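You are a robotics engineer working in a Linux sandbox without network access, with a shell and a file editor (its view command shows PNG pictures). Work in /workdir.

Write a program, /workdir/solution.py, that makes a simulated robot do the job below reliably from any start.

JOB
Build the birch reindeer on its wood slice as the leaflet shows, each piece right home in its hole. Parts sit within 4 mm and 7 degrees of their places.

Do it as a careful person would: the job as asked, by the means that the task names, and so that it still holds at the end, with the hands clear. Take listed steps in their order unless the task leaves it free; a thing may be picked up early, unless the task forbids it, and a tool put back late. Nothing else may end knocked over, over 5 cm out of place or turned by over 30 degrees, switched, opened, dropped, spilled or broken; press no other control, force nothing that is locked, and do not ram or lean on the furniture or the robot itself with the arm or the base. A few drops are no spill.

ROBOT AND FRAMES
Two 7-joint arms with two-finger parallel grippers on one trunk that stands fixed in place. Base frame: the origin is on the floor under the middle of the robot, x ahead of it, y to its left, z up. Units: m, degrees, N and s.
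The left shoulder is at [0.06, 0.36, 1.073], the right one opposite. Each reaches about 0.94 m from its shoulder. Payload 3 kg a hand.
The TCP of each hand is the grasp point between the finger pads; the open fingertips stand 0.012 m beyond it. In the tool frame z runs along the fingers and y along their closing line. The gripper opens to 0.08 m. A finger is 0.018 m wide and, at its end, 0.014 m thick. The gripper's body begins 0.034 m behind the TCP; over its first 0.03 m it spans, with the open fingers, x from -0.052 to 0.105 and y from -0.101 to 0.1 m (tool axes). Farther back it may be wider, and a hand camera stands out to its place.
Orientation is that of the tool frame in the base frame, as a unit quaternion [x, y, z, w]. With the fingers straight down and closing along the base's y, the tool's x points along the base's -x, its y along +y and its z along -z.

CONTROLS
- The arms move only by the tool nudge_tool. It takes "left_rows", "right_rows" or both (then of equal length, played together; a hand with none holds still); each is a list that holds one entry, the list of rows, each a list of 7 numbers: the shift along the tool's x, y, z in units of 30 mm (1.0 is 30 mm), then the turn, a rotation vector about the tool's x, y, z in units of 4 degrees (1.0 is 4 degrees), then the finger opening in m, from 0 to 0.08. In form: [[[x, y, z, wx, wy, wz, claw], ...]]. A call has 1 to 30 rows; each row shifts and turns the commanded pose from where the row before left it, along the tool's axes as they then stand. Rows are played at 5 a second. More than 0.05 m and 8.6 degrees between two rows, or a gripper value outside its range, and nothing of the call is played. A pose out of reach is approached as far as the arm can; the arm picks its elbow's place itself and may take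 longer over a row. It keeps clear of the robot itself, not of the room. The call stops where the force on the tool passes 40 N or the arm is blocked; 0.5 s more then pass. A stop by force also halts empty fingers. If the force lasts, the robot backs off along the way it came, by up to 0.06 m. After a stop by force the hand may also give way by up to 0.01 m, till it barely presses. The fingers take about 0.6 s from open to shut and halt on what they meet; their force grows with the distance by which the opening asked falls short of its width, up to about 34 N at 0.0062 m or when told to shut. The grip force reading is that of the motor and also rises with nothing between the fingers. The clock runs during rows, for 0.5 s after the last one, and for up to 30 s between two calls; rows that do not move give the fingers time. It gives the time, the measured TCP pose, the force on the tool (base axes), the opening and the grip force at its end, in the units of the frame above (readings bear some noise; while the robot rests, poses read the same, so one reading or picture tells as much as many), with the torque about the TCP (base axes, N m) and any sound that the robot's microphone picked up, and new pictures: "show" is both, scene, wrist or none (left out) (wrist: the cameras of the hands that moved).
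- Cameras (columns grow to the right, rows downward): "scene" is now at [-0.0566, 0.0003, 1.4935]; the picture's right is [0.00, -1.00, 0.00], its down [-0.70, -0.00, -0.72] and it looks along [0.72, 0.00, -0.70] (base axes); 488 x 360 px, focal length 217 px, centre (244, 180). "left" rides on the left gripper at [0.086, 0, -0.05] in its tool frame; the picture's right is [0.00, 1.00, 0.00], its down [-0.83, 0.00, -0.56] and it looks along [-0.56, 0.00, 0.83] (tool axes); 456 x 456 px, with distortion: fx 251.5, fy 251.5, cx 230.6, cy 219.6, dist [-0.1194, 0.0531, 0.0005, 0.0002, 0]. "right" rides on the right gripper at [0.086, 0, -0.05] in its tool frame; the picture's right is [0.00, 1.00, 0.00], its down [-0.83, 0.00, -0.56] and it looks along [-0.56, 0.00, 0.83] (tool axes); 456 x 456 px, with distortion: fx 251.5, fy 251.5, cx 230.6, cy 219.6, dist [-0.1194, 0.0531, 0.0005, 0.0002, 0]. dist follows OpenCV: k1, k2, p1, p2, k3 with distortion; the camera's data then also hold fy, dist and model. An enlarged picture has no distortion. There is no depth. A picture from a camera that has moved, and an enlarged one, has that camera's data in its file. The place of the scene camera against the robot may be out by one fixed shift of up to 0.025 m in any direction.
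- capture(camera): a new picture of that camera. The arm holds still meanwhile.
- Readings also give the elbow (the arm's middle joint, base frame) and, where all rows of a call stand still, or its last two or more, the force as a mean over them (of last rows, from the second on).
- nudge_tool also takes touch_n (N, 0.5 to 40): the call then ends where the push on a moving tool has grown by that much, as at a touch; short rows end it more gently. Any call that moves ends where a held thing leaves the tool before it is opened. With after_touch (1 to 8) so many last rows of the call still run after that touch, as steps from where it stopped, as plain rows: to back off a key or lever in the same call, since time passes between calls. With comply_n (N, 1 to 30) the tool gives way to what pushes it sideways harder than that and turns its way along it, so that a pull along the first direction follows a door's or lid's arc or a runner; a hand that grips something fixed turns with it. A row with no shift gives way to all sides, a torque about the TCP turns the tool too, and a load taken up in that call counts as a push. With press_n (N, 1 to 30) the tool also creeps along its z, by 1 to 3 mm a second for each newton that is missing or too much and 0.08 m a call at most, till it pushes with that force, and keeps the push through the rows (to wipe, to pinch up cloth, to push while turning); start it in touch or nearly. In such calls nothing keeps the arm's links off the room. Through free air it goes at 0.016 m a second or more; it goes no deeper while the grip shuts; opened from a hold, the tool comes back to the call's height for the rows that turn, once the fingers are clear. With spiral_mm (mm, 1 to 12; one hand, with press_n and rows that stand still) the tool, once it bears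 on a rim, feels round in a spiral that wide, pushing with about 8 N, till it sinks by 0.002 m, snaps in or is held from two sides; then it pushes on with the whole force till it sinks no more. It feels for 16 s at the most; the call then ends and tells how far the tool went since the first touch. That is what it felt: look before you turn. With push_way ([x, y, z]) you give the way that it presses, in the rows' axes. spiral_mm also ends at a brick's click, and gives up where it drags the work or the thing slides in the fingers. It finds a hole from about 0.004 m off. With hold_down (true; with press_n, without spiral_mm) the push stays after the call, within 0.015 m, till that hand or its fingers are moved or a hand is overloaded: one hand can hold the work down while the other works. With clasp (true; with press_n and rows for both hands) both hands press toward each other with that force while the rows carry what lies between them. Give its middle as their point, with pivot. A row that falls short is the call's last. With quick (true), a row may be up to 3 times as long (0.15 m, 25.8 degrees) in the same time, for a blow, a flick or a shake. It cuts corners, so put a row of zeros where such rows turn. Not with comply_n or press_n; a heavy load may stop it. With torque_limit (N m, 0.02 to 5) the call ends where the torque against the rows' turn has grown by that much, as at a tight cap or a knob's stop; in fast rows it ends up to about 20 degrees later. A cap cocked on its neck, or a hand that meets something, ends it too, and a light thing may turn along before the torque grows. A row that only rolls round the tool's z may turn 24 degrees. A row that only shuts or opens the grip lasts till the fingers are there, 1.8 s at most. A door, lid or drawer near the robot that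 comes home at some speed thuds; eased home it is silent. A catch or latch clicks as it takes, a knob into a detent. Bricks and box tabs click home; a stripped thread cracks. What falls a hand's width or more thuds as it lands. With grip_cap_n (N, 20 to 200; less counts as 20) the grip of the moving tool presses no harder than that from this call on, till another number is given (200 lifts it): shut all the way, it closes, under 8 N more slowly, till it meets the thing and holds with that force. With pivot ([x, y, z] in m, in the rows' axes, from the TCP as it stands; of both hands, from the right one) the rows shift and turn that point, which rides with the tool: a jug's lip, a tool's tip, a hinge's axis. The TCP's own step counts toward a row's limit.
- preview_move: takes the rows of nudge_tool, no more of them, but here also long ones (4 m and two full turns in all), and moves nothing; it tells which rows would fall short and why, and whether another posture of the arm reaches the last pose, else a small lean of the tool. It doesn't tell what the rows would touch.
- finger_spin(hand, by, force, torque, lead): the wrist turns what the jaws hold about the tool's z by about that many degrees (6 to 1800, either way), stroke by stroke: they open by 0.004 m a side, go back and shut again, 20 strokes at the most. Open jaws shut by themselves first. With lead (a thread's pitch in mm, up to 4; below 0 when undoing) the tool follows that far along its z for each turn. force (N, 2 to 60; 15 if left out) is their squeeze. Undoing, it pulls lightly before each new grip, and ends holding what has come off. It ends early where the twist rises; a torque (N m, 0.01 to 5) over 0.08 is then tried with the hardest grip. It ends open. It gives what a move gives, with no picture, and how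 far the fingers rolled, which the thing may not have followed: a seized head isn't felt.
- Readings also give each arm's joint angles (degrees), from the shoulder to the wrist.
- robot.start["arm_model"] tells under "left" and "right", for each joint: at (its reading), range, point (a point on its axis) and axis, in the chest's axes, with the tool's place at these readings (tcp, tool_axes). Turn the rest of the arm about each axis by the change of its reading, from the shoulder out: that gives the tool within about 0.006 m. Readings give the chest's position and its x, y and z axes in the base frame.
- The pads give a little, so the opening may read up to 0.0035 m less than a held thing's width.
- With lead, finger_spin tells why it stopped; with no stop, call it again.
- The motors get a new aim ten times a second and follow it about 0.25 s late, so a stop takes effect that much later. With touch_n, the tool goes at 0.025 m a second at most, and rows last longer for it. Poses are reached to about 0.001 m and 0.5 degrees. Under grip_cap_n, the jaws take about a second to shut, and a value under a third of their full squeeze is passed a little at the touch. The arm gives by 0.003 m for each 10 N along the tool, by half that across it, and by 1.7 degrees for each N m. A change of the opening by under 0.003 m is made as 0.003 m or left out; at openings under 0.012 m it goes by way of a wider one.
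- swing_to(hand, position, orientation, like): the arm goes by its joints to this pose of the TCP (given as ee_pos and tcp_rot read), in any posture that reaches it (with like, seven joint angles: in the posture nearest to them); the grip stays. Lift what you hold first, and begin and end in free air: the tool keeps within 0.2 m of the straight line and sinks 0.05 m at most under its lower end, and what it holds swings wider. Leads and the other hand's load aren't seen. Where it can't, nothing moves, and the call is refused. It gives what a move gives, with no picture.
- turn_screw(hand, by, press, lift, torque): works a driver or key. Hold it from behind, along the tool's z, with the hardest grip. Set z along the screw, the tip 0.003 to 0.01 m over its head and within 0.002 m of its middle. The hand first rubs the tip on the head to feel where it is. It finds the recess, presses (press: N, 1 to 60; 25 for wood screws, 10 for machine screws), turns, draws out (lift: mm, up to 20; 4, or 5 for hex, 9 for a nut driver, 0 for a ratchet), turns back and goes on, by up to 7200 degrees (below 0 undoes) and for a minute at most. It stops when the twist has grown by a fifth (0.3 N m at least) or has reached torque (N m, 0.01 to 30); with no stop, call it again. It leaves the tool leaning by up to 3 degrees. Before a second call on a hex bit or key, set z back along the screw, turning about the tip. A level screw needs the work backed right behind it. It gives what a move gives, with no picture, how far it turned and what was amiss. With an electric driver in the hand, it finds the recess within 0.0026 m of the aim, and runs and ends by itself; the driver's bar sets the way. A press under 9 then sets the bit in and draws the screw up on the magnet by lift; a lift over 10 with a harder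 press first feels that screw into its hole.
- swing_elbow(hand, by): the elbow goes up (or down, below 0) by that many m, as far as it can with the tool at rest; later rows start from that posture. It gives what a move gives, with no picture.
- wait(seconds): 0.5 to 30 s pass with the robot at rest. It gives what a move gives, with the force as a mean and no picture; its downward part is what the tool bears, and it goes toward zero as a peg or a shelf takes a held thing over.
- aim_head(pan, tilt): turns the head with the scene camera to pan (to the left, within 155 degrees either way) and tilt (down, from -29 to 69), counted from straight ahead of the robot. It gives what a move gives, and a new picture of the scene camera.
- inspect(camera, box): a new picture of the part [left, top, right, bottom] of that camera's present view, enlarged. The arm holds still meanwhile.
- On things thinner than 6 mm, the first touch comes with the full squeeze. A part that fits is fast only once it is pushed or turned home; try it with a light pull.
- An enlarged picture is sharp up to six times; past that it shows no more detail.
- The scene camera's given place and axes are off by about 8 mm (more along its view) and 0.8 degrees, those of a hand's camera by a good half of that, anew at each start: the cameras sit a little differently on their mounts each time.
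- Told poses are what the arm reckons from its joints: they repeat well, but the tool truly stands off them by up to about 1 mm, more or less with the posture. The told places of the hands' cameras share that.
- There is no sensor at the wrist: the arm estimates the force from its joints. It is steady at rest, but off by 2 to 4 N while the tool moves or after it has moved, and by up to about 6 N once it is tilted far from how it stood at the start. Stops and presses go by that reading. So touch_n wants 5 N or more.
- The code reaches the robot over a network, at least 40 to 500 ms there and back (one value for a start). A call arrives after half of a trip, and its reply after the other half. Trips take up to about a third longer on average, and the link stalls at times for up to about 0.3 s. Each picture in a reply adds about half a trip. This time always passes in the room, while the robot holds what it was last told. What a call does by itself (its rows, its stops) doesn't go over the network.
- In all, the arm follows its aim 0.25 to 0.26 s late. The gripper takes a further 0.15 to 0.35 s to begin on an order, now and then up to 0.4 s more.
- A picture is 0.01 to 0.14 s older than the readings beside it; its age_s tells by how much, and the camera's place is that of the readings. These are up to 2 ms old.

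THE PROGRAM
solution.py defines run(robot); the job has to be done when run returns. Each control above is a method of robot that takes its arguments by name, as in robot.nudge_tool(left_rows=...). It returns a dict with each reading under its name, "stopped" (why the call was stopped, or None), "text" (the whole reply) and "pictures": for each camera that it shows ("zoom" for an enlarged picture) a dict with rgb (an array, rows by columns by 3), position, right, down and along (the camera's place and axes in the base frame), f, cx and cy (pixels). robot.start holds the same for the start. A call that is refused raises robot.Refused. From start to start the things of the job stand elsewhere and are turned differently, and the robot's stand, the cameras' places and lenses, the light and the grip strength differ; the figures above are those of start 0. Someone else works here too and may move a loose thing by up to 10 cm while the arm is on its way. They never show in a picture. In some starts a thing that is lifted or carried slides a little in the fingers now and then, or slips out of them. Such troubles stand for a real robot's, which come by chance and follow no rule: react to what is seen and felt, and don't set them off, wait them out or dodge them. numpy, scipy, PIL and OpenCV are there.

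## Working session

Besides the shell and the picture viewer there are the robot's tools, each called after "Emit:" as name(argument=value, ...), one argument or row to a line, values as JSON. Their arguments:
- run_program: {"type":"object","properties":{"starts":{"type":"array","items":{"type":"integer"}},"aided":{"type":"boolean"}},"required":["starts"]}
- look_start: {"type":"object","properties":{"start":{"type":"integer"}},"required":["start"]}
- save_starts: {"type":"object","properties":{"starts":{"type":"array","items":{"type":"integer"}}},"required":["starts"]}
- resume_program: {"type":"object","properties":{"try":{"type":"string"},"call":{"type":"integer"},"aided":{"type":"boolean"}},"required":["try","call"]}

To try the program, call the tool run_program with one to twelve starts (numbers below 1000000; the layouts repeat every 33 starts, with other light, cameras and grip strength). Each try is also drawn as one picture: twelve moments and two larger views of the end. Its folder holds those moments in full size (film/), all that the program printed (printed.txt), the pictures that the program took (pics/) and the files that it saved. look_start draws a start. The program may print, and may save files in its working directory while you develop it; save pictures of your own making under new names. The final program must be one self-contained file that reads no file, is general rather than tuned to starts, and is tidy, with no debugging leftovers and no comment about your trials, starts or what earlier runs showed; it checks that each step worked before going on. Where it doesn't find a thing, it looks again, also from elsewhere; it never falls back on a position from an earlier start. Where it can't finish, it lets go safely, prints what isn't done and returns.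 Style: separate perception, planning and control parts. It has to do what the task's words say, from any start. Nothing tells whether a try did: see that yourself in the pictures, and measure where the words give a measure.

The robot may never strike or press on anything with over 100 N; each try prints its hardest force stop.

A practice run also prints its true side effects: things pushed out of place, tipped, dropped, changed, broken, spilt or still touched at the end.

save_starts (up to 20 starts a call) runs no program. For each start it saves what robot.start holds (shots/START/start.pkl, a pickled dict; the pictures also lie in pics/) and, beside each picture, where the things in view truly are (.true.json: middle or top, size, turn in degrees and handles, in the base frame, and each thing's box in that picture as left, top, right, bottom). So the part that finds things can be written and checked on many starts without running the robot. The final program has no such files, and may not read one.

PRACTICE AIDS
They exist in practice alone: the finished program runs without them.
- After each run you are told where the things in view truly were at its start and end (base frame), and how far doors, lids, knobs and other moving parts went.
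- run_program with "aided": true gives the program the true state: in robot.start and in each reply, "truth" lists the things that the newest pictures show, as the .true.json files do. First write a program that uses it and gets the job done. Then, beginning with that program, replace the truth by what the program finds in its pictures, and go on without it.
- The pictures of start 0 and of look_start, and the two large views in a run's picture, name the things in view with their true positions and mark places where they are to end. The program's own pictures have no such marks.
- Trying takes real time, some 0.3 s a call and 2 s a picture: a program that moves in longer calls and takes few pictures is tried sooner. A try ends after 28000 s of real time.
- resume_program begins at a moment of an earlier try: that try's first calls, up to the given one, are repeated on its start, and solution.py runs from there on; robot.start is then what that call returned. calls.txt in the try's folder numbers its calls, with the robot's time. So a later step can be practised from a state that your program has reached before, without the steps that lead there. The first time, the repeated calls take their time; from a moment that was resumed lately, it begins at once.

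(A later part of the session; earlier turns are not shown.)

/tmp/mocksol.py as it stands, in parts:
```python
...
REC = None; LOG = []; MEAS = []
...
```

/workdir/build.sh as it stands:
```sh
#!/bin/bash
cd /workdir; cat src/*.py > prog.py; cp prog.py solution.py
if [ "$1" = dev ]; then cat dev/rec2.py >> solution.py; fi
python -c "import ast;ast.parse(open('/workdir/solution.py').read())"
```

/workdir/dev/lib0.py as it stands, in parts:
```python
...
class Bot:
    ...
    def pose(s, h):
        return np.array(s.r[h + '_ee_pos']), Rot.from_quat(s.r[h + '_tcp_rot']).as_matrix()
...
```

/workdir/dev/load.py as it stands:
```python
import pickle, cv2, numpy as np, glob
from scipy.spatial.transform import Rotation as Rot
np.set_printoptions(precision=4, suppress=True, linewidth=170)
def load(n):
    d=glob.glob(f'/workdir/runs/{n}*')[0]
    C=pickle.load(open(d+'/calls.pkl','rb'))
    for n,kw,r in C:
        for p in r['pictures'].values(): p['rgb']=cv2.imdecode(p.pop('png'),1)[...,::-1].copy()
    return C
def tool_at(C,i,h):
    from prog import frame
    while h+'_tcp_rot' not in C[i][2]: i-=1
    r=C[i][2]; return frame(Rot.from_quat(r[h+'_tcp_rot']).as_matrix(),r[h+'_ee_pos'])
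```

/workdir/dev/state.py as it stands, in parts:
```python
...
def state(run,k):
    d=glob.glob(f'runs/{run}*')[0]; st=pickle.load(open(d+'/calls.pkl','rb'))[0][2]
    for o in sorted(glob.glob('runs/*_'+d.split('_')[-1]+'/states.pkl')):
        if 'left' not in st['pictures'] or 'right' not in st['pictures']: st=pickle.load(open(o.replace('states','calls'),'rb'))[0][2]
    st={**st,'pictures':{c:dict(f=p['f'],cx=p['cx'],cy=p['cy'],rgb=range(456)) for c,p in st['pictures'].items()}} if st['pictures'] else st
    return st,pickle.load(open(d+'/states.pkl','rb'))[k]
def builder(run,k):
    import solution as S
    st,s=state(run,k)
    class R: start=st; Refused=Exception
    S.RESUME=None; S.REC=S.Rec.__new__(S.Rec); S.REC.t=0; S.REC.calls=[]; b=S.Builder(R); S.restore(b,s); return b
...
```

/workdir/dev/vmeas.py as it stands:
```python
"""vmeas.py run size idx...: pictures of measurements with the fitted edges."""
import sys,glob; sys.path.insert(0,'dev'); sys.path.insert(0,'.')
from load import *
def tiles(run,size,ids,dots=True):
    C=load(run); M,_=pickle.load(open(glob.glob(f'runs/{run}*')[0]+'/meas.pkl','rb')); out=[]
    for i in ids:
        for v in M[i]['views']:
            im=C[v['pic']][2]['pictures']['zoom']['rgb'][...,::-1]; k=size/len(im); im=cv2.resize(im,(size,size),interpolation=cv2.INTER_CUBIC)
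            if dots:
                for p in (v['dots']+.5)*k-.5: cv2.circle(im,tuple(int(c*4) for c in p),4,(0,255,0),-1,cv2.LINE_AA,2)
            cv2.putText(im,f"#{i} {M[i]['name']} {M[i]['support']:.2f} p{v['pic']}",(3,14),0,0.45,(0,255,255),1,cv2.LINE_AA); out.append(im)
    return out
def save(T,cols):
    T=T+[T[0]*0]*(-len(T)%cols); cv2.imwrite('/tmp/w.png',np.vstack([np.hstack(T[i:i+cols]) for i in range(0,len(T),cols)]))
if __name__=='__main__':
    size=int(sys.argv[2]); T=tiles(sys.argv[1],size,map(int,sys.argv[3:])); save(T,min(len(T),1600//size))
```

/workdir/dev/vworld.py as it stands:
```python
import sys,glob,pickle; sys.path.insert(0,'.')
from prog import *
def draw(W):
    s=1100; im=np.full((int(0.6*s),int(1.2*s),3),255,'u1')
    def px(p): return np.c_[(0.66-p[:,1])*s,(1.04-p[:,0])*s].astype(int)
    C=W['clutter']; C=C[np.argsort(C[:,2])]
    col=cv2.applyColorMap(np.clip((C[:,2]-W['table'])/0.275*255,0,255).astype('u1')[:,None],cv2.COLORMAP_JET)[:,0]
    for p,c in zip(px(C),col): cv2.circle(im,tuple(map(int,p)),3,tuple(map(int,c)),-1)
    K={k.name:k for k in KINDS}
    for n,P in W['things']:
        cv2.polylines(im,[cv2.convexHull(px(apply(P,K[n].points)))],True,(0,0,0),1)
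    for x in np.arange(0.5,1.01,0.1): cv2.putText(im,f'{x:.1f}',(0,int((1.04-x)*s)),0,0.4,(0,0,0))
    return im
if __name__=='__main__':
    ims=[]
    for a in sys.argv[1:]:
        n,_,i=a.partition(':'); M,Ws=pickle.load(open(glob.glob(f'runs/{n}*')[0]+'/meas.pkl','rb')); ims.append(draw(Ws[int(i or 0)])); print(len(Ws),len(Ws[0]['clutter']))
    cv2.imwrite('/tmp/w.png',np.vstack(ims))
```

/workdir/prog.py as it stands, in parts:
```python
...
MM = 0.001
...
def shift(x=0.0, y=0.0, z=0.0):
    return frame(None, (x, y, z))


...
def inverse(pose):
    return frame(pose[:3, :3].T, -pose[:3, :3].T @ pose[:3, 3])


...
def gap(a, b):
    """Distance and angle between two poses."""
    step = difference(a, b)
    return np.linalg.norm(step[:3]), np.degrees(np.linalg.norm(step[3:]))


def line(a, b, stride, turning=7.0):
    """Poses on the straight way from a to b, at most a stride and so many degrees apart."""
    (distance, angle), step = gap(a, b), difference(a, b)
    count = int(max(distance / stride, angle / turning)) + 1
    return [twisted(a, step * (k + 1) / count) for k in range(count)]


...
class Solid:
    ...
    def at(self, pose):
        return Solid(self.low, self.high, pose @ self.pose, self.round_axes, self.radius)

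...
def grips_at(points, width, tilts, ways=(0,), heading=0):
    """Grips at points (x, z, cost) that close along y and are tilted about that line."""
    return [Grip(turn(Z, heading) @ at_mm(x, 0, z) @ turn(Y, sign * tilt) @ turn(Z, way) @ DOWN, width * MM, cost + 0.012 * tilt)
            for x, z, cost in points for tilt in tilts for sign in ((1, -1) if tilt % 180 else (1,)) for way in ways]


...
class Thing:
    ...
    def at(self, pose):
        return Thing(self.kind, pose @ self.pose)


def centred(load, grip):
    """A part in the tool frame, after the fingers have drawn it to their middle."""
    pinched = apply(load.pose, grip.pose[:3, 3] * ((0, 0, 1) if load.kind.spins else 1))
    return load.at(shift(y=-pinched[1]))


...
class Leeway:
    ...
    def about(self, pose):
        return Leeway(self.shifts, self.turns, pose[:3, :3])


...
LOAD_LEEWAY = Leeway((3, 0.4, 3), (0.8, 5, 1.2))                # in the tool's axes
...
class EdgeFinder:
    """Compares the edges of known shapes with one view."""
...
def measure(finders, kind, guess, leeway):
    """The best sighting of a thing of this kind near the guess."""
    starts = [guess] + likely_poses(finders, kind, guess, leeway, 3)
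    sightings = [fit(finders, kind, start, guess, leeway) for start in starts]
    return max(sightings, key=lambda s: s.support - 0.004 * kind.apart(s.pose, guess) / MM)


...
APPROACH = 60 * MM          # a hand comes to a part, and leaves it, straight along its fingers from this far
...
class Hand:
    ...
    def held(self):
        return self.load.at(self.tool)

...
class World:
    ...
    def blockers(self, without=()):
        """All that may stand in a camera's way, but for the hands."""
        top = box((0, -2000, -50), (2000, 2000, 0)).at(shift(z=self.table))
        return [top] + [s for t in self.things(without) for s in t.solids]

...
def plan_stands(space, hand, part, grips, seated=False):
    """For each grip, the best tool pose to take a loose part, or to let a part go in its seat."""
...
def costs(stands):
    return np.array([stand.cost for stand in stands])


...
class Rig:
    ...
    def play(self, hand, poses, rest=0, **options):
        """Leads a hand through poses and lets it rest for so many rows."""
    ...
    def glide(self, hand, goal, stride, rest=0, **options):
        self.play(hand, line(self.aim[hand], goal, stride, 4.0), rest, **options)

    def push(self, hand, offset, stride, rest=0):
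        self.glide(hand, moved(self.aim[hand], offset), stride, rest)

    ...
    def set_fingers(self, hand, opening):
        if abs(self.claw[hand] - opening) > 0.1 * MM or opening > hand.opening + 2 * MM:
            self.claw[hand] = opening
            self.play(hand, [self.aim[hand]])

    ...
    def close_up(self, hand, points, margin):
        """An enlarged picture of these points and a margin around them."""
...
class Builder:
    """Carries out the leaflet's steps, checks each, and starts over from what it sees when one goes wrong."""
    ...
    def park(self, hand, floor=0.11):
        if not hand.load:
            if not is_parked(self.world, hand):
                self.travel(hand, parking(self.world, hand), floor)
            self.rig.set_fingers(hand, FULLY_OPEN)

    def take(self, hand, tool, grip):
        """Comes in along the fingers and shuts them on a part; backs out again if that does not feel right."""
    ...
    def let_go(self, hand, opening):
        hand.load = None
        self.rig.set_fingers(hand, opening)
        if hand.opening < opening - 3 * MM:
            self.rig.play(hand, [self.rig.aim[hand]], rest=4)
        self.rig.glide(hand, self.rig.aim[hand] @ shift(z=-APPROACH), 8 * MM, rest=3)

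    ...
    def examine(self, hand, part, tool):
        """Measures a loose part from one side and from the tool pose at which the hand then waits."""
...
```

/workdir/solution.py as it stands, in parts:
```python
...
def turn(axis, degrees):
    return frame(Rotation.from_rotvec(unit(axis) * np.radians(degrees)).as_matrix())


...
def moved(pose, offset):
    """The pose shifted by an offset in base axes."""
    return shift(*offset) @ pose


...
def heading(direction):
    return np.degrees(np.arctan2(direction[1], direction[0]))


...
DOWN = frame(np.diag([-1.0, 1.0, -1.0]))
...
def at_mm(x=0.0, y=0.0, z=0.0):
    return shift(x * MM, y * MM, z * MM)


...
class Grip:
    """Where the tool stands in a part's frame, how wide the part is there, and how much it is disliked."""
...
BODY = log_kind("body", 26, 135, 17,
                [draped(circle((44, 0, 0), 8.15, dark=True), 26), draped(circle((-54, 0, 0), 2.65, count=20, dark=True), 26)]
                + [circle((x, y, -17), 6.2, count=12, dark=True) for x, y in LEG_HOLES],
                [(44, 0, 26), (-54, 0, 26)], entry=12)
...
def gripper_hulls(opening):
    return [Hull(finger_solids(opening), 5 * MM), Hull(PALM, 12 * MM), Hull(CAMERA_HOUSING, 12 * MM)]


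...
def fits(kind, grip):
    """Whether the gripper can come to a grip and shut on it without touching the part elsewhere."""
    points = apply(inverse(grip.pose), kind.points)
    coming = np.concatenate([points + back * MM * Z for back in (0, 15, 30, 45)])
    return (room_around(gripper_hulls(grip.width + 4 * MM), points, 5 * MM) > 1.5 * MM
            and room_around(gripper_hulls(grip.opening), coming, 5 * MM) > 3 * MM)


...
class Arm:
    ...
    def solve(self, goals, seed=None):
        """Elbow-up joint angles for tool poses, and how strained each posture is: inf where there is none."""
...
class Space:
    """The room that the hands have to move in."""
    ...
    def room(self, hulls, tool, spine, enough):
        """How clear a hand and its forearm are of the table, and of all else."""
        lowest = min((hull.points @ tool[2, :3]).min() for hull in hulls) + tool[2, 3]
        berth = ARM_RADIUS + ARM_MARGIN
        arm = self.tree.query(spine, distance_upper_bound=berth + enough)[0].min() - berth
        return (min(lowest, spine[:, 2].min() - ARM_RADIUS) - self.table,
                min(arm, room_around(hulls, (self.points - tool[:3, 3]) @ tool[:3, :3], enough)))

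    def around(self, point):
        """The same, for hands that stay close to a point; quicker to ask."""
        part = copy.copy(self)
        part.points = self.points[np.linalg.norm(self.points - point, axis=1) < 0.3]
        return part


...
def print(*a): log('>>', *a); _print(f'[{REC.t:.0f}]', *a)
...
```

Emit:
run_program(
  starts=[82,94,95,90],
)

```text
start 82: the program ran to its end; ended at 1069 s after 589 calls; force stops 0; side effects: none; picture: runs/025_start82/film.png
truly, at the start (base frame, m): small birch slice middle [0.806, 0.137, 0.752], turned 83.0 degrees; thin birch leg middle [0.638, 0.469, 0.788], turned -88.0 degrees; thin birch leg middle [0.698, 0.471, 0.788], turned -88.0 degrees; reindeer body middle [0.853, -0.081, 0.761], turned 104.0 degrees; thick birch neck middle [0.691, 0.07, 0.77], turned 123.0 degrees; red collar ring middle [0.643, 0.029, 0.747], turned -68.0 degrees; reindeer head middle [0.822, 0.303, 0.757], turned 61.0 degrees; brown antler middle [0.772, -0.126, 0.781], turned 7.0 degrees; brown antler middle [0.767, -0.081, 0.781], turned 7.0 degrees; red nose middle [0.704, 0.257, 0.758], turned 130.0 degrees; white pompom tail middle [0.676, 0.134, 0.76], turned 164.0 degrees; antler block middle [0.746, -0.056, 0.75], turned 7.0 degrees; brass candle cup middle [0.647, 0.705, 0.756], turned -90.0 degrees; brass candle cup middle [0.647, 0.635, 0.756], turned -90.0 degrees; brass candle cup middle [0.647, 0.775, 0.756], turned -90.0 degrees; boxwood pick middle [0.668, 0.56, 0.773], turned -90.0 degrees
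truly, at the end (base frame, m): small birch slice middle [0.806, 0.137, 0.752], turned 83.0 degrees; thin birch leg middle [0.822, 0.177, 0.792], turned 83.0 degrees; thin birch leg middle [0.8, 0.179, 0.793], turned 38.0 degrees; thin birch leg middle [0.789, 0.097, 0.792], turned 86.0 degrees; thin birch leg middle [0.811, 0.094, 0.792], turned 85.0 degrees; reindeer body middle [0.853, -0.081, 0.761], turned 104.0 degrees; thick birch neck middle [0.691, 0.07, 0.77], turned 123.0 degrees; red collar ring middle [0.643, 0.029, 0.747], turned -68.0 degrees; reindeer head middle [0.822, 0.303, 0.757], turned 61.0 degrees; brown antler middle [0.772, -0.126, 0.781], turned 7.0 degrees; brown antler middle [0.767, -0.081, 0.781], turned 7.0 degrees; red nose middle [0.704, 0.257, 0.758], turned 130.0 degrees; white pompom tail middle [0.676, 0.134, 0.76], turned 164.0 degrees; boxwood pick middle [0.668, 0.56, 0.773], turned -90.0 degrees; leg block middle [0.67, 0.415, 0.75], turned -88.0 degrees; brass candle cup middle [0.647, 0.635, 0.756], turned -90.0 degrees
[241] The leg is in.
[300] The leg is in.
[358] The leg is in.
[420] The leg is in.
[420] Setback: no way was found to bring the body to its place.
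[504] Setback: no way was found to bring the body to its place.
[597] Setback: no way was found to bring the body to its place.
[682] Setback: no way was found to bring the body to its place.
[775] Setback: no way was found to bring the body to its place.
[859] Setback: no way was found to bring the body to its place.
[957] Setback: no way was found to bring the body to its place.
[1046] Setback: no way was found to bring the body to its place.
[1069] Not done: body, neck, tail, collar, head, antler, antler, nose
real 816s cpu 204s calls 590 pics 130

start 94: the program ran to its end; ended at 1296 s after 791 calls; force stops 0; side effects: none; picture: runs/025_start94/film.png
truly, at the start (base frame, m): small birch slice middle [0.782, 0.066, 0.752], turned 88.0 degrees; thin birch leg middle [0.795, 0.348, 0.788], turned -92.0 degrees; thin birch leg middle [0.855, 0.346, 0.788], turned -92.0 degrees; thin birch leg middle [0.793, 0.293, 0.788], turned -92.0 degrees; thin birch leg middle [0.853, 0.291, 0.788], turned -92.0 degrees; reindeer body middle [0.661, -0.256, 0.761], turned -86.0 degrees; thick birch neck middle [0.748, 0.208, 0.77], turned -179.0 degrees; red collar ring middle [0.685, 0.225, 0.747], turned 43.0 degrees; reindeer head middle [0.645, 0.01, 0.757], turned -51.0 degrees; brown antler middle [0.875, -0.308, 0.781], turned 1.0 degrees; brown antler middle [0.874, -0.263, 0.781], turned 1.0 degrees; red nose middle [0.676, -0.131, 0.758], turned 22.0 degrees; white pompom tail middle [0.795, -0.274, 0.76], turned -116.0 degrees; boxwood pick middle [0.668, 0.41, 0.773], turned -90.0 degrees; boxwood pick middle [0.746, 0.41, 0.773], turned -90.0 degrees; leg block middle [0.823, 0.292, 0.75], turned -92.0 degrees
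truly, at the end (base frame, m): small birch slice middle [0.782, 0.066, 0.752], turned 88.0 degrees; thin birch leg middle [0.773, 0.109, 0.792], turned -107.0 degrees; thin birch leg middle [0.792, 0.024, 0.792], turned -110.0 degrees; thin birch leg middle [0.769, 0.025, 0.792], turned -106.0 degrees; thin birch leg middle [0.795, 0.108, 0.792], turned -109.0 degrees; reindeer body middle [0.783, 0.066, 0.844], turned -92.0 degrees; thick birch neck middle [0.785, 0.111, 0.878], turned 60.0 degrees; red collar ring middle [0.784, 0.111, 0.873], turned 64.0 degrees; reindeer head middle [0.785, 0.127, 0.91], turned -92.0 degrees; brown antler middle [0.811, 0.116, 0.947], turned -2.0 degrees; brown antler middle [0.76, 0.118, 0.948], turned 178.0 degrees; red nose middle [0.787, 0.164, 0.903], turned -175.0 degrees; white pompom tail middle [0.78, 0.012, 0.868], turned -73.0 degrees; boxwood pick middle [0.668, 0.41, 0.773], turned -90.0 degrees; brass candle cup middle [0.647, 0.485, 0.756], turned -90.0 degrees; brass candle cup middle [0.647, 0.555, 0.756], turned -90.0 degrees
[226] The leg is in.
[281] The leg is in.
[337] The leg is in.
[392] The leg is in.
[417] Setback: the right hand was stopped: stopped in row 11 (right hand): the force on the tool changed by as much as was asked; the commanded pose now lies on the row's line, as far along as the tool got.
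[537] Setback: the pictures do not show how the body sits in the fingers.
[594] Setback: the pictures do not show how the body sits in the fingers.
[751] The body is in.
[833] The neck is in.
[898] The tail is in.
[966] The collar is in.
[1024] The head is in.
[1127] The antler is in.
[1193] The antler is in.
[1262] The nose is in.
[1296] The reindeer is built, and every piece was seen in its place.
real 1040s cpu 126s calls 792 pics 146

start 95: the program ran to its end; ended at 1077 s after 589 calls; force stops 0; side effects: none; picture: runs/025_start95/film.png
truly, at the start (base frame, m): small birch slice middle [0.804, 0.122, 0.752], turned -164.0 degrees; thin birch leg middle [0.67, 0.405, 0.788], turned -108.0 degrees; thin birch leg middle [0.728, 0.386, 0.788], turned -108.0 degrees; thin birch leg middle [0.654, 0.352, 0.788], turned -108.0 degrees; thin birch leg middle [0.711, 0.334, 0.788], turned -108.0 degrees; reindeer body middle [0.653, -0.142, 0.761], turned -107.0 degrees; thick birch neck middle [0.635, 0.205, 0.77], turned 77.0 degrees; red collar ring middle [0.802, 0.322, 0.747], turned 90.0 degrees; reindeer head middle [0.635, 0.116, 0.757], turned 153.0 degrees; brown antler middle [0.758, -0.192, 0.781], turned 0.0 degrees; brown antler middle [0.758, -0.147, 0.781], turned 0.0 degrees; red nose middle [0.903, -0.127, 0.758], turned 103.0 degrees; white pompom tail middle [0.831, -0.038, 0.76], turned -113.0 degrees; leg block middle [0.682, 0.343, 0.75], turned -108.0 degrees; antler block middle [0.74, -0.12, 0.75], turned 0.0 degrees; boxwood pick middle [0.668, 0.51, 0.773], turned -90.0 degrees
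truly, at the end (base frame, m): small birch slice middle [0.804, 0.123, 0.752], turned -164.0 degrees; thin birch leg middle [0.842, 0.144, 0.792], turned 152.0 degrees; thin birch leg middle [0.761, 0.122, 0.792], turned -122.0 degrees; thin birch leg middle [0.767, 0.101, 0.792], turned -122.0 degrees; thin birch leg middle [0.848, 0.123, 0.792], turned 31.0 degrees; reindeer body middle [0.805, 0.122, 0.844], turned 16.0 degrees; thick birch neck middle [0.761, 0.11, 0.878], turned 61.0 degrees; red collar ring middle [0.762, 0.111, 0.873], turned 75.0 degrees; reindeer head middle [0.745, 0.105, 0.909], turned 16.0 degrees; brown antler middle [0.758, 0.082, 0.947], turned -74.0 degrees; brown antler middle [0.743, 0.132, 0.947], turned 106.0 degrees; red nose middle [0.709, 0.095, 0.898], turned -114.0 degrees; white pompom tail middle [0.857, 0.137, 0.868], turned -113.0 degrees; boxwood pick middle [0.668, 0.51, 0.773], turned -90.0 degrees; brass candle cup middle [0.647, 0.585, 0.756], turned -90.0 degrees; boxwood pick middle [0.746, 0.51, 0.773], turned -90.0 degrees
[272] The leg is in.
[337] The leg is in.
[405] The leg is in.
[473] The leg is in.
[539] The body is in.
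[608] The neck is in.
[679] The tail is in.
[750] The collar is in.
[816] The head is in.
[885] The antler is in.
[955] The antler is in.
[1033] The nose is in.
[1077] The reindeer is built, and every piece was seen in its place.
real 827s cpu 88s calls 590 pics 104

start 90: the program ran to its end; ended at 1193 s after 608 calls; force stops 0; side effects: none; picture: runs/025_start90/film.png
truly, at the start (base frame, m): small birch slice middle [0.721, -0.044, 0.752], turned -172.0 degrees; thin birch leg middle [0.614, 0.237, 0.788], turned -94.0 degrees; thin birch leg middle [0.674, 0.232, 0.788], turned -94.0 degrees; thin birch leg middle [0.61, 0.182, 0.788], turned -94.0 degrees; thin birch leg middle [0.669, 0.177, 0.788], turned -94.0 degrees; reindeer body middle [0.599, -0.235, 0.761], turned -90.0 degrees; thick birch neck middle [0.575, 0.305, 0.77], turned -178.0 degrees; red collar ring middle [0.545, -0.059, 0.747], turned 64.0 degrees; reindeer head middle [0.791, 0.146, 0.757], turned 78.0 degrees; brown antler middle [0.711, -0.316, 0.781], turned 10.0 degrees; brown antler middle [0.703, -0.272, 0.781], turned 10.0 degrees; red nose middle [0.58, 0.068, 0.758], turned -150.0 degrees; white pompom tail middle [0.758, -0.191, 0.76], turned 88.0 degrees; leg block middle [0.639, 0.18, 0.75], turned -94.0 degrees; boxwood pick middle [0.618, 0.36, 0.773], turned -90.0 degrees; boxwood pick middle [0.696, 0.36, 0.773], turned -90.0 degrees
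truly, at the end (base frame, m): small birch slice middle [0.721, -0.043, 0.752], turned -172.0 degrees; thin birch leg middle [0.678, -0.038, 0.792], turned -103.0 degrees; thin birch leg middle [0.761, -0.026, 0.792], turned 8.0 degrees; thin birch leg middle [0.764, -0.048, 0.792], turned -113.0 degrees; thin birch leg middle [0.681, -0.06, 0.792], turned -119.0 degrees; reindeer body middle [0.721, -0.043, 0.844], turned 8.0 degrees; thick birch neck middle [0.677, -0.05, 0.878], turned -168.0 degrees; red collar ring middle [0.677, -0.051, 0.873], turned 105.0 degrees; reindeer head middle [0.661, -0.053, 0.91], turned 9.0 degrees; brown antler middle [0.666, -0.026, 0.947], turned 99.0 degrees; brown antler middle [0.674, -0.077, 0.947], turned -81.0 degrees; red nose middle [0.624, -0.058, 0.903], turned -164.0 degrees; white pompom tail middle [0.775, -0.035, 0.868], turned 97.0 degrees; brass candle cup middle [0.597, 0.505, 0.756], turned -90.0 degrees; brass candle cup middle [0.597, 0.435, 0.756], turned -90.0 degrees; brass candle cup middle [0.597, 0.575, 0.756], turned -90.0 degrees
[313] The leg is in.
[386] The leg is in.
[461] The leg is in.
[535] The leg is in.
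[609] The body is in.
[685] The neck is in.
[763] The tail is in.
[839] The collar is in.
[906] The head is in.
[983] The antler is in.
[1059] The antler is in.
[1143] The nose is in.
[1193] The reindeer is built, and every piece was seen in its place.
real 938s cpu 122s calls 609 pics 106
```

View /workdir/runs/025_start82/film.png

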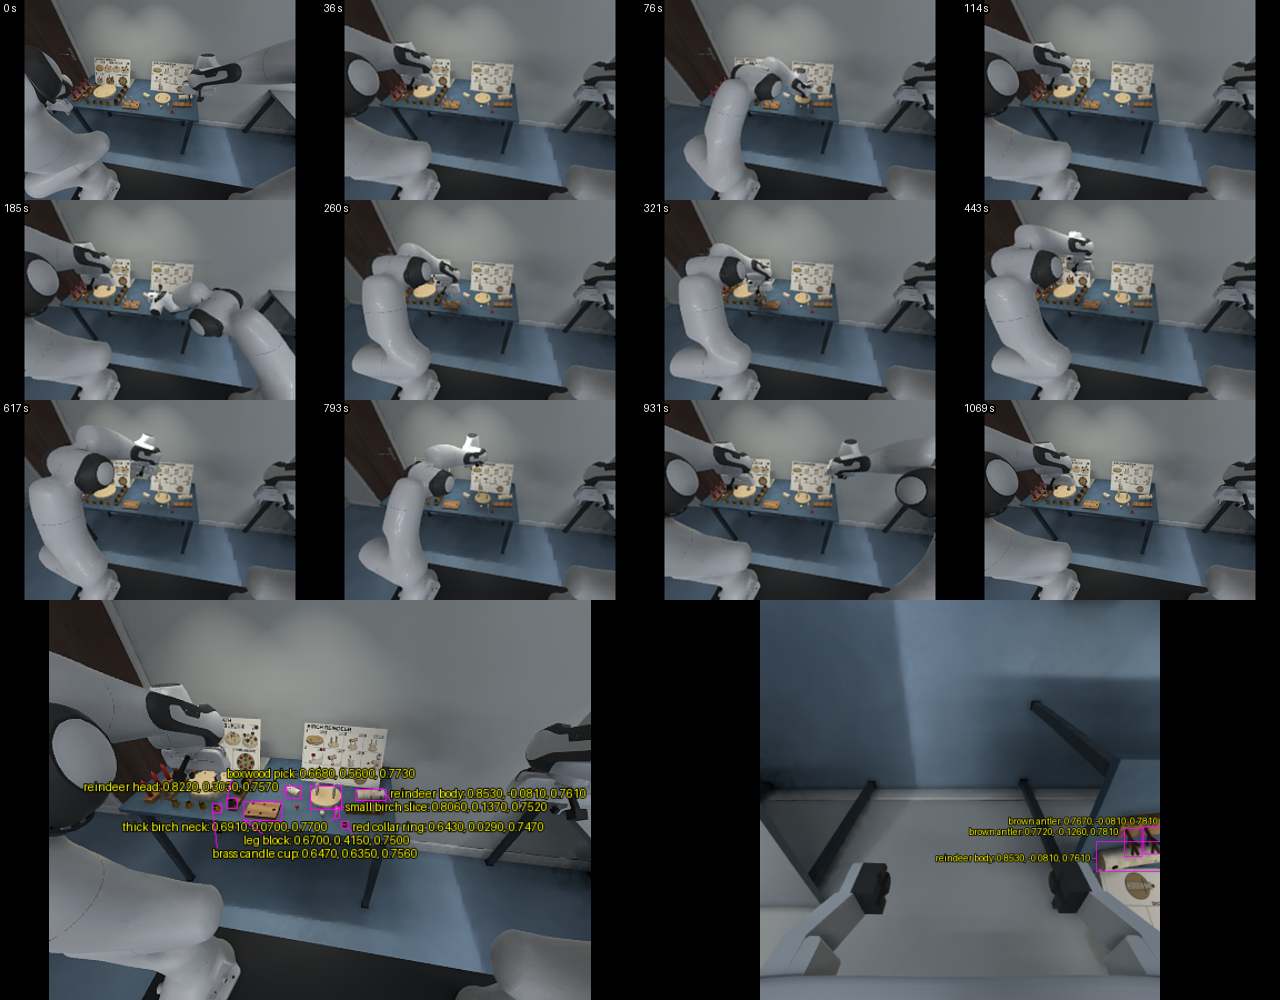

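```bash
cd /workdir; awk '$1>390 && $1<760' runs/025_start94/log.txt | cut -c1-230 | grep -v " find " | head -n 70
```

```text
 392.5 measure #43 leg SEATED x2 sup 0.74 n188 d [-0.1 -0.3  0.5] [-0.2  0.  -0. ] 
 392.5 check leg proud 0.5 twist -0.0 
 392.5 >> The leg is in.
 392.5 -- S8 call 237 fetch body
 392.5 plan_fetch body right 1.7 tilt 20 grip [-37.   0.   5.]  
 410.2 measure #44 body STANDING x2 sup 0.49 n389 d [ 0.1 -0.7  1.1] [-0.1  0.  -0. ] 
 410.2 measure #45 body STANDING x2 sup 0.35 n388 d [ 0.1 -0.7  1.1] [-0.1 -0.  -0. ] 
 410.2 measure #46 body FALLEN x2 sup 0.49 n389 d [ 0.1 -0.8  1.2] [-0.1  0.  -0. ] 
 410.2 measure #47 body FALLEN x2 sup 0.35 n388 d [ 0.1 -0.8  1.2] [-0.1 -0.1 -0. ] 
 415.7    !! 251 ["stopped in row 11 (right hand): the force on the tool changed by as much as was asked; the commanded pose now lies on the row's line, as far along as the tool got"]
 417.4 >> Setback: the right hand was stopped: stopped in row 11 (right hand): the force on the tool changed by as much as was asked; the commanded pose now lies on the row's line, as far along as the tool got.
 417.4 -- S9 call 252 take_stock
 479.7 plan_review [array([-0.19,  0.18,  0.17]), array([-0.17, -0.19,  0.17])] 
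 487.4 measure #48 slice GUIDE x1 sup 0.86 n477 d [ 0.3 -0.8  0.5] [-0.1  0.3 -0. ] 
 495.3 measure #49 slice GUIDE x1 sup 0.91 n483 d [-0.3  1.2 -0.2] [ 0.   0.1 -0.1] 
 495.3 measure #50 body SEATED x2 sup 0.13 n344 d [ 0.   0.8 -0.9] [-0.2 -0.8 -0.3] 
 495.3 measure #51 leg SEATED x2 sup 0.87 n209 d [-0.1  0.   0. ] [-0.1  0.2 -0. ] 
 495.3 check leg proud 0.5 twist -0.0 
 495.3 measure #52 leg SEATED x2 sup 0.91 n208 d [ 0. -0. -0.] [ 0.1 -0.1 -0. ] 
 495.3 check leg proud 0.5 twist 0.0 
 495.3 measure #53 leg SEATED x2 sup 0.91 n209 d [0.  0.  0.1] [-0.  -0.1  0. ] 
 495.3 check leg proud 0.5 twist 0.0 
 495.3 measure #54 leg SEATED x2 sup 0.89 n210 d [-0. -0. -0.] [-0.  0. -0.] 
 495.3 check leg proud 0.5 twist -0.0 
 495.3 -- S10 call 301 fetch body
 495.3 plan_fetch body right 3.2 tilt 45 grip [-55.5   0.    5. ]  
 514.0 measure #55 body STANDING x2 sup 0.91 n382 d [ 0.2 -0.8  1.2] [ 0.2 -0.1  1.3] 
 514.0 measure #56 body STANDING x2 sup 0.62 n382 d [ 0.1 -0.8  1.2] [0.3 0.  1.3] 
 520.7 home_in miss [-0.76 -0.08 -0.43] 0.22 
 522.5 take width 50.9 
 524.4 -- S11 call 315 put_in body
 524.4 plan_peek [-54.94   2.34  14.05] tilt 45 
 537.2 measure #57 slice GUIDE x1 sup 0.75 n288 d [ 0.2 -0.1 -0.4] [ 0.2  0.  -0.2] 
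 537.2 measure #58 slice ? x1 sup 0.72 n470 d [-0.3  0.8  0.1] [ 0.1 -0.  -0.2] 
 537.2 measure #59 body LOAD x2 sup 0.11 n348 d [0.1 0.1 5.5] [-0.6 -3.5  0.8] 
 537.2 measure #60 body SLID x2 sup 0.07 n346 d [ 0.5  0.2 -1.1] [-0.5 -0.   0.1] 
 537.2 >> Setback: the pictures do not show how the body sits in the fingers.
 537.2 -- S12 call 323 take_stock
 562.0 plan_review [array([-0.13,  0.22,  0.18]), array([0.06, 0.1 , 0.3 ])] 
 567.0 measure #61 slice GUIDE x1 sup 0.86 n477 d [0.2 0.1 0.2] [-0.1 -0.1  0.4] 
 574.3 measure #62 slice GUIDE x1 sup 0.74 n502 d [-0.4  0.8 -0.5] [ 0.3  0.1 -0.5] 
 574.3 measure #63 body SEATED x2 sup 0.19 n371 d [ 2.3  1.2 -3.9] [-0.2  0.5 -0.5] 
 574.3 measure #64 leg SEATED x2 sup 0.86 n214 d [-0.  -0.1 -0.1] [ 0. -0.  0.] 
 574.3 check leg proud 0.4 twist -0.0 
 574.3 measure #65 leg SEATED x2 sup 0.71 n214 d [-0.1  0.1  0.3] [-0.2  0.4 -0. ] 
 574.3 check leg proud 0.8 twist -0.0 
 574.3 measure #66 leg SEATED x2 sup 0.83 n214 d [0.1 0.1 0. ] [-0.1  0.2  0. ] 
 574.3 check leg proud 0.5 twist -0.0 
 574.3 measure #67 leg SEATED x2 sup 0.79 n215 d [-0.1 -0.1  0. ] [ 0.2 -0.   0. ] 
 574.3 check leg proud 0.5 twist 0.0 
 574.3 -- S13 call 344 put_in body
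 583.3 plan_peek [-54.95   2.26  14.01] tilt 45 
 593.7 measure #68 slice GUIDE x1 sup 0.78 n288 d [ 0.1  0.3 -0.1] [ 0.2 -0.1 -0.4] 
 593.7 measure #69 slice ? x1 sup 0.74 n469 d [-0.4  0.8 -0. ] [ 0.   0.2 -0.1] 
 593.7 measure #70 body LOAD x2 sup 0.07 n346 d [0.6 0.3 0.2] [0.  0.1 0.6] 
 593.7 measure #71 body SLID x2 sup 0.07 n347 d [ 0.9  0.2 -0.1] [-0.3 -0.3  0.4] 
 593.7 >> Setback: the pictures do not show how the body sits in the fingers.
 593.7 -- S14 call 354 take_stock
 602.0 -- S15 call 357 put_down
 607.4 measure #72 body LOAD x1 sup 0.97 n155 d [-8.3  0.6  6.6] [  1.2 -10.2   2. ] 
 611.0 home_in miss [-0.03 -0.52  0.68] 0.48 
 612.2 glide at [-0.3  0.1 -2.3] lag [-0.7  0.3  0.1] F [0.4, 0.2, 1.8] w 50.9 
 679.9 plan_review [array([-0.17, -0.19,  0.17]), array([-0.12,  0.13,  0.27])] 
 688.7 measure #73 slice GUIDE x1 sup 0.89 n478 d [-0.7  0.8  0.2] [-0.4  0.2  0. ] 
 695.4 measure #74 slice GUIDE x1 sup 0.85 n502 d [ 0.6 -1.   0.2] [ 0.1 -0.2  0.4] 
 695.4 measure #75 body SEATED x2 sup 0.19 n369 d [ 0.5 -2.  -1.3] [-0.7 -0.4 -2. ] 
 695.4 measure #76 leg SEATED x2 sup 0.85 n215 d [ 0.  0. -0.] [-0.1  0.1 -0. ] 
 695.4 check leg proud 0.4 twist -0.0 
 695.4 measure #77 leg SEATED x2 sup 0.92 n214 d [ 0.   0.  -0.3] [ 0.3 -0.3 -0. ] 
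 695.4 check leg proud 0.5 twist -0.0 
```

```bash
cd /workdir; grep " find " runs/025_start94/log.txt | grep -o -E "^ *[0-9.]+ |body[^a-z]*" | tr '\n' ' '; echo; python dev/vmeas.py 025_start94 300 44 55 59 72; cat dev/vmeas.py | tail -n 5 | cut -c1-200
```

```text
  56.8   147.9  body[ 660 -256  757]94   479.7   495.3  body[ 726 -237  757]96   562.0   679.9   695.4  body[ 725 -236  757]97  
    return out
def save(T,cols):
    T=T+[T[0]*0]*(-len(T)%cols); cv2.imwrite('/tmp/w.png',np.vstack([np.hstack(T[i:i+cols]) for i in range(0,len(T),cols)]))
if __name__=='__main__':
    size=int(sys.argv[2]); T=tiles(sys.argv[1],size,map(int,sys.argv[3:])); save(T,min(len(T),1600//size))
```

View /tmp/w.png

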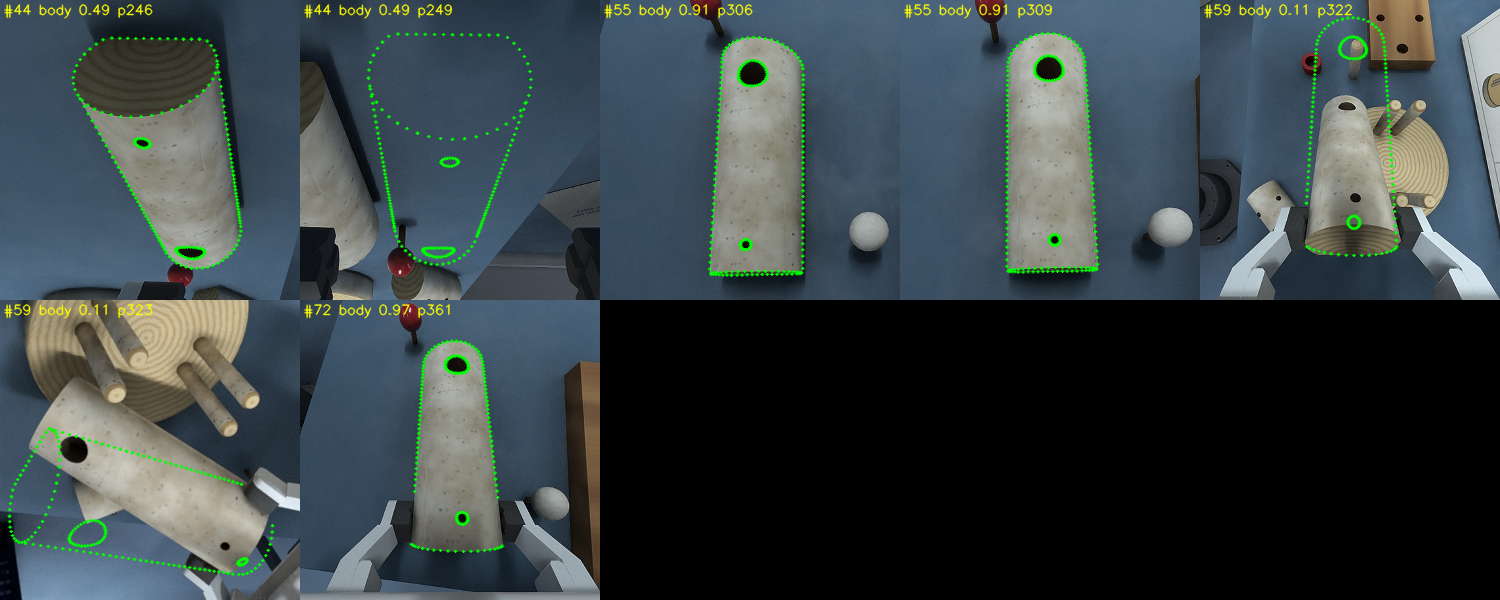

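```bash
cd /workdir; grep -h -E "plan_fetch body|body (LOAD|SLID)" runs/025_start9[05]/log.txt runs/020*/log.txt runs/01[678]*/log.txt | cut -c1-130; cat > /tmp/t.py <<'E'
import sys; sys.path.insert(0,'dev'); sys.path.insert(0,'.')
import state, numpy as np
from solution import *
from builtins import print
b=state.builder('025_start82',8); w=b.world
body=[t for t in w.loose if t.kind is BODY][0]; print(body.position,heading(body.pose[:3,0]))
c=w.clutter; c=c[(c[:,0]>0.8)&(c[:,1]<0.25)]
for z in (0.01,0.03,0.06,0.1,0.15,0.2):
    s=c[np.abs(c[:,2]-w.table-z)<0.002]; print(z,'y',s[:,1].min().round(3),s[:,1].max().round(3),'xmin',[s[np.abs(s[:,1]-y)<0.01,0].min().round(3).item() for y in (-0.1,0,0.1)])
E
python /tmp/t.py; python dev/vworld.py 025_start82:0
```

```text
 186.1 plan_fetch body right 0.4 tilt 0 grip [0. 0. 5.]  
 186.1 plan_fetch body right 0.4 tilt 0 grip [0. 0. 5.]  
 534.8 plan_fetch body right 0.4 tilt 0 grip [0. 0. 5.]  
 588.5 measure #51 body LOAD x2 sup 0.92 n221 d [ 0.1 -0.  -0.2] [ 0.4 -0.   0.1] 
 179.1 plan_fetch body left 4.3 tilt 12 grip [37.    1.66  7.83]  
 179.1 plan_fetch body right 2.1 tilt 20 grip [-55.5   0.    5. ]  
 473.2 plan_fetch body left 4.4 tilt 12 grip [37.    1.66  7.83]  
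 520.4 measure #48 body LOAD x2 sup 0.76 n211 d [-0.4  0.4  1.6] [-1.7  0.4  0.1] 
 162.3 plan_fetch body right 0.2 tilt 10 grip [0. 0. 5.]  
 162.3 plan_fetch body right 0.0 tilt 0 grip [0. 0. 5.]  
 420.1 plan_fetch body right 0.2 tilt 10 grip [0. 0. 5.]  
 512.3 plan_fetch body right 0.4 tilt 10 grip [0. 0. 5.]  
 556.4 measure #57 body LOAD x2 sup 0.80 n259 d [-0.6  0.2  0.2] [0.2 0.3 0.1] 
 149.3 plan_fetch body right 1.4 tilt 10 grip [-18.5   0.    5. ]  
 149.3 plan_fetch body right 0.3 tilt 0 grip [-18.5   0.    5. ]  
 404.4 plan_fetch body right 0.3 tilt 0 grip [-18.5   0.    5. ]  
 444.9 measure #51 body LOAD x2 sup 0.84 n272 d [-0.4 -0.3  0.2] [-0.6  0.3 -0.2] 
 161.5 plan_fetch body right 0.2 tilt 10 grip [0. 0. 5.]  
 161.5 plan_fetch body right 0.0 tilt 0 grip [0. 0. 5.]  
 434.6 plan_fetch body right 0.2 tilt 10 grip [0. 0. 5.]  
 475.1 measure #48 body LOAD x2 sup 0.77 n313 d [-0.6  0.   0.2] [0.1 0.1 0.1] 
 162.3 plan_fetch body right 0.2 tilt 10 grip [0. 0. 5.]  
 162.3 plan_fetch body right 0.0 tilt 0 grip [0. 0. 5.]  
 420.1 plan_fetch body right 0.2 tilt 10 grip [0. 0. 5.]  
 464.1 measure #48 body LOAD x2 sup 0.62 n264 d [-0.2  0.1 -0. ] [-0.2  0.3  0.1] 
 149.4 plan_fetch body right 1.4 tilt 10 grip [-18.5   0.    5. ]  
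 149.4 plan_fetch body right 0.2 tilt 0 grip [-18.5   0.    5. ]  
 403.4 plan_fetch body right 0.2 tilt 0 grip [-18.5   0.    5. ]  
 437.6 measure #51 body LOAD x2 sup 0.72 n295 d [-0.6 -0.7  1.2] [-0.2  0.6  0.3] 
[ 0.85 -0.08  0.76] -75.93452233077102
0.01 y -0.508 0.248 xmin [0.922, 0.922, 0.928]
0.03 y -0.508 0.248 xmin [0.922, 0.922, 0.928]
0.06 y -0.508 0.248 xmin [0.934, 0.934, 0.94]
0.1 y -0.496 0.248 xmin [0.952, 0.952, 0.958]
0.15 y -0.484 0.248 xmin [0.982, 0.982, 0.988]
0.2 y -0.454 0.248 xmin [1.006, 1.006, 1.012]
8 8268
```

View /tmp/w.png

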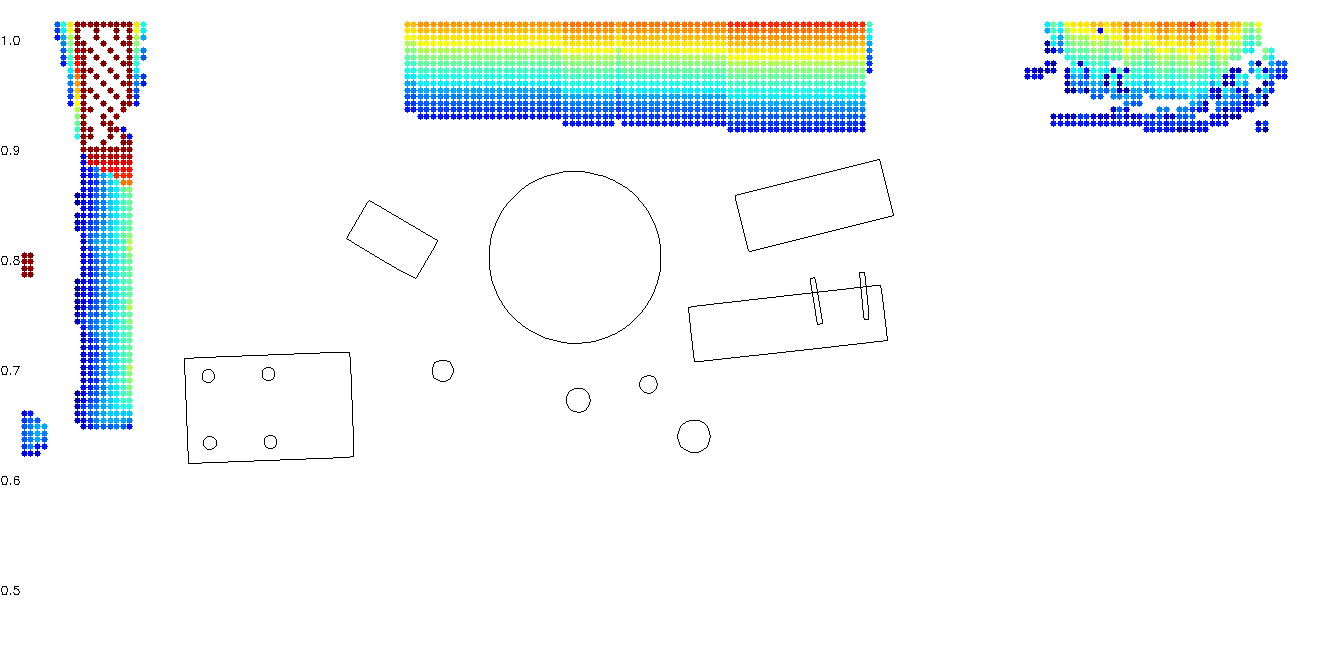

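```bash
cd /workdir; cat > /tmp/t.py <<'E'
import sys; sys.path.insert(0,'dev'); sys.path.insert(0,'.')
import state, numpy as np
from solution import *
from builtins import print
b=state.builder('025_start82',8); w=b.world
body=[t for t in w.loose if t.kind is BODY][0]; sp=Space(w,[body]).around(body.position)
res=[]
for x,z,roll,tilt,way in itertools.product(range(-56,57,7),(5,8,10),(0,6,-6,12,-12,16,-16),range(-70,71,10),(0,180)):
    g=turn(X,roll)@at_mm(x,0,z)@turn(Y,tilt)@turn(Z,way)@DOWN; T=body.pose@g
    r=np.min([sp.room(gripper_hulls(0.064),moved(T,o),np.array([[0,0,2.]]),0.02) for o in (0*Z,)],0)
    if r[0]>0.0015 and r[1]>0.002:
        r=np.min([sp.room(gripper_hulls(0.064),moved(T,o),np.array([[0,0,2.]]),0.02) for o in (0*Z,-0.015*T[:3,2],-0.04*T[:3,2],0.015*Z,0.032*Z)],0)
        if r[1]>0.001:
            st=[h.arm.solve([T])[1][0] for h in w.hands]
            res.append((round(r[1]*1e3,1),round(r[0]*1e3,1),x,z,roll,tilt,way,np.round(st,1),fits(BODY,Grip(g,0.052))))
res.sort(key=lambda r:-r[0]); print(len(res))
for x in sorted({r[2] for r in res}):
    for r in [r for r in res if r[2]==x and r[-1]][:3]: print(*r)
E
OMP_NUM_THREADS=1 python /tmp/t.py
```

```text
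85
12.8 4.2 -56 10 12 -10 180 [inf inf] True
12.5 2.2 -56 8 12 -10 180 [inf inf] True
10.4 3.6 -56 10 12 -20 180 [inf inf] True
10.5 3.6 -49 10 12 -20 180 [inf inf] True
8.6 1.7 -49 8 12 -20 180 [inf inf] True
8.0 8.2 -49 10 6 -30 180 [inf inf] True
10.4 3.6 -42 10 12 -20 180 [inf inf] True
8.6 1.7 -42 8 12 -20 180 [inf inf] True
6.4 8.2 -42 10 6 -30 180 [inf inf] True
5.0 3.5 -35 10 12 -30 180 [inf inf] True
4.7 8.2 -35 10 6 -30 180 [inf inf] True
4.2 3.6 -35 10 12 -20 180 [inf inf] True
5.0 3.5 -28 10 12 -30 180 [inf inf] True
5.0 4.5 56 10 0 60 0 [inf inf] True
4.9 2.5 56 8 0 60 0 [inf inf] True
2.8 2.5 56 8 12 50 0 [inf inf] True
```

```bash
cd /workdir; cat > /tmp/x.py <<'E'

def work(b):
    w, rig = b.world, b.rig; hand = w.right; b.park(w.left)
    body = next(t for t in w.loose if t.kind is BODY)
    for x, tilt, cap in ((37, 20, 200), (37, 45, 200), (46, 45, 200), (55.5, 20, 200), (55.5, 45, 200), (37, 20, 24), (28, 20, 24), (37, 45, 24)):
        grips = grips_at([(-x, 5, 0)], 52, (tilt,), (0, 180)); st = plan_stands(Space(w, [body]), hand, body, grips); k = costs(st).argmin()
        if st[k].tool is None: print('none', x, tilt); continue
        grip = grips[k]; rig.set_fingers(hand, grip.opening); planned = body.pose
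        b.examine(hand, body, st[k].tool @ shift(z=-APPROACH)); tool = body.pose @ inverse(planned) @ st[k].tool
        rig.play(hand, [rig.aim[hand]], grip_cap_n=cap)
        b.take(hand, tool, grip); hand.load = centred(body.at(inverse(hand.tool)), grip); start = hand.load.pose; low = rig.aim[hand]
        F = REC.calls[-1][2]['right_grip_force']; out = []
        for step in range(2):
            rig.push(hand, 0.03 * Z, 0.006) if step == 0 else rig.play(hand, line(rig.aim[hand], moved(rig.aim[hand], 0.06 * Z), 0.025) + [moved(rig.aim[hand], 0.035 * Z), moved(rig.aim[hand], 0.06 * Z)], rest=25)
            f = [EdgeFinder(rig.close_up(hand, hand.held.points, 25 * MM), w.blockers([body]))]
            s = max((measure(f, BODY, hand.tool @ turn(Y, a) @ start, LOAD_LEEWAY.about(hand.tool)) for a in range(-48, 49, 6)), key=lambda s: s.support)
            out.append((round(gap(s.pose, hand.tool @ start)[1], 1), round(s.support, 2)))
        print(x, tilt, cap, 'F', F, out)
        rig.glide(hand, moved(low, 0.001 * Z), 0.005); b.let_go(hand, grip.opening)
Builder.work = work
E
python dev/state.py 025_start94 10 /tmp/x.py
```

```text
resume at call 301 fetch body
```

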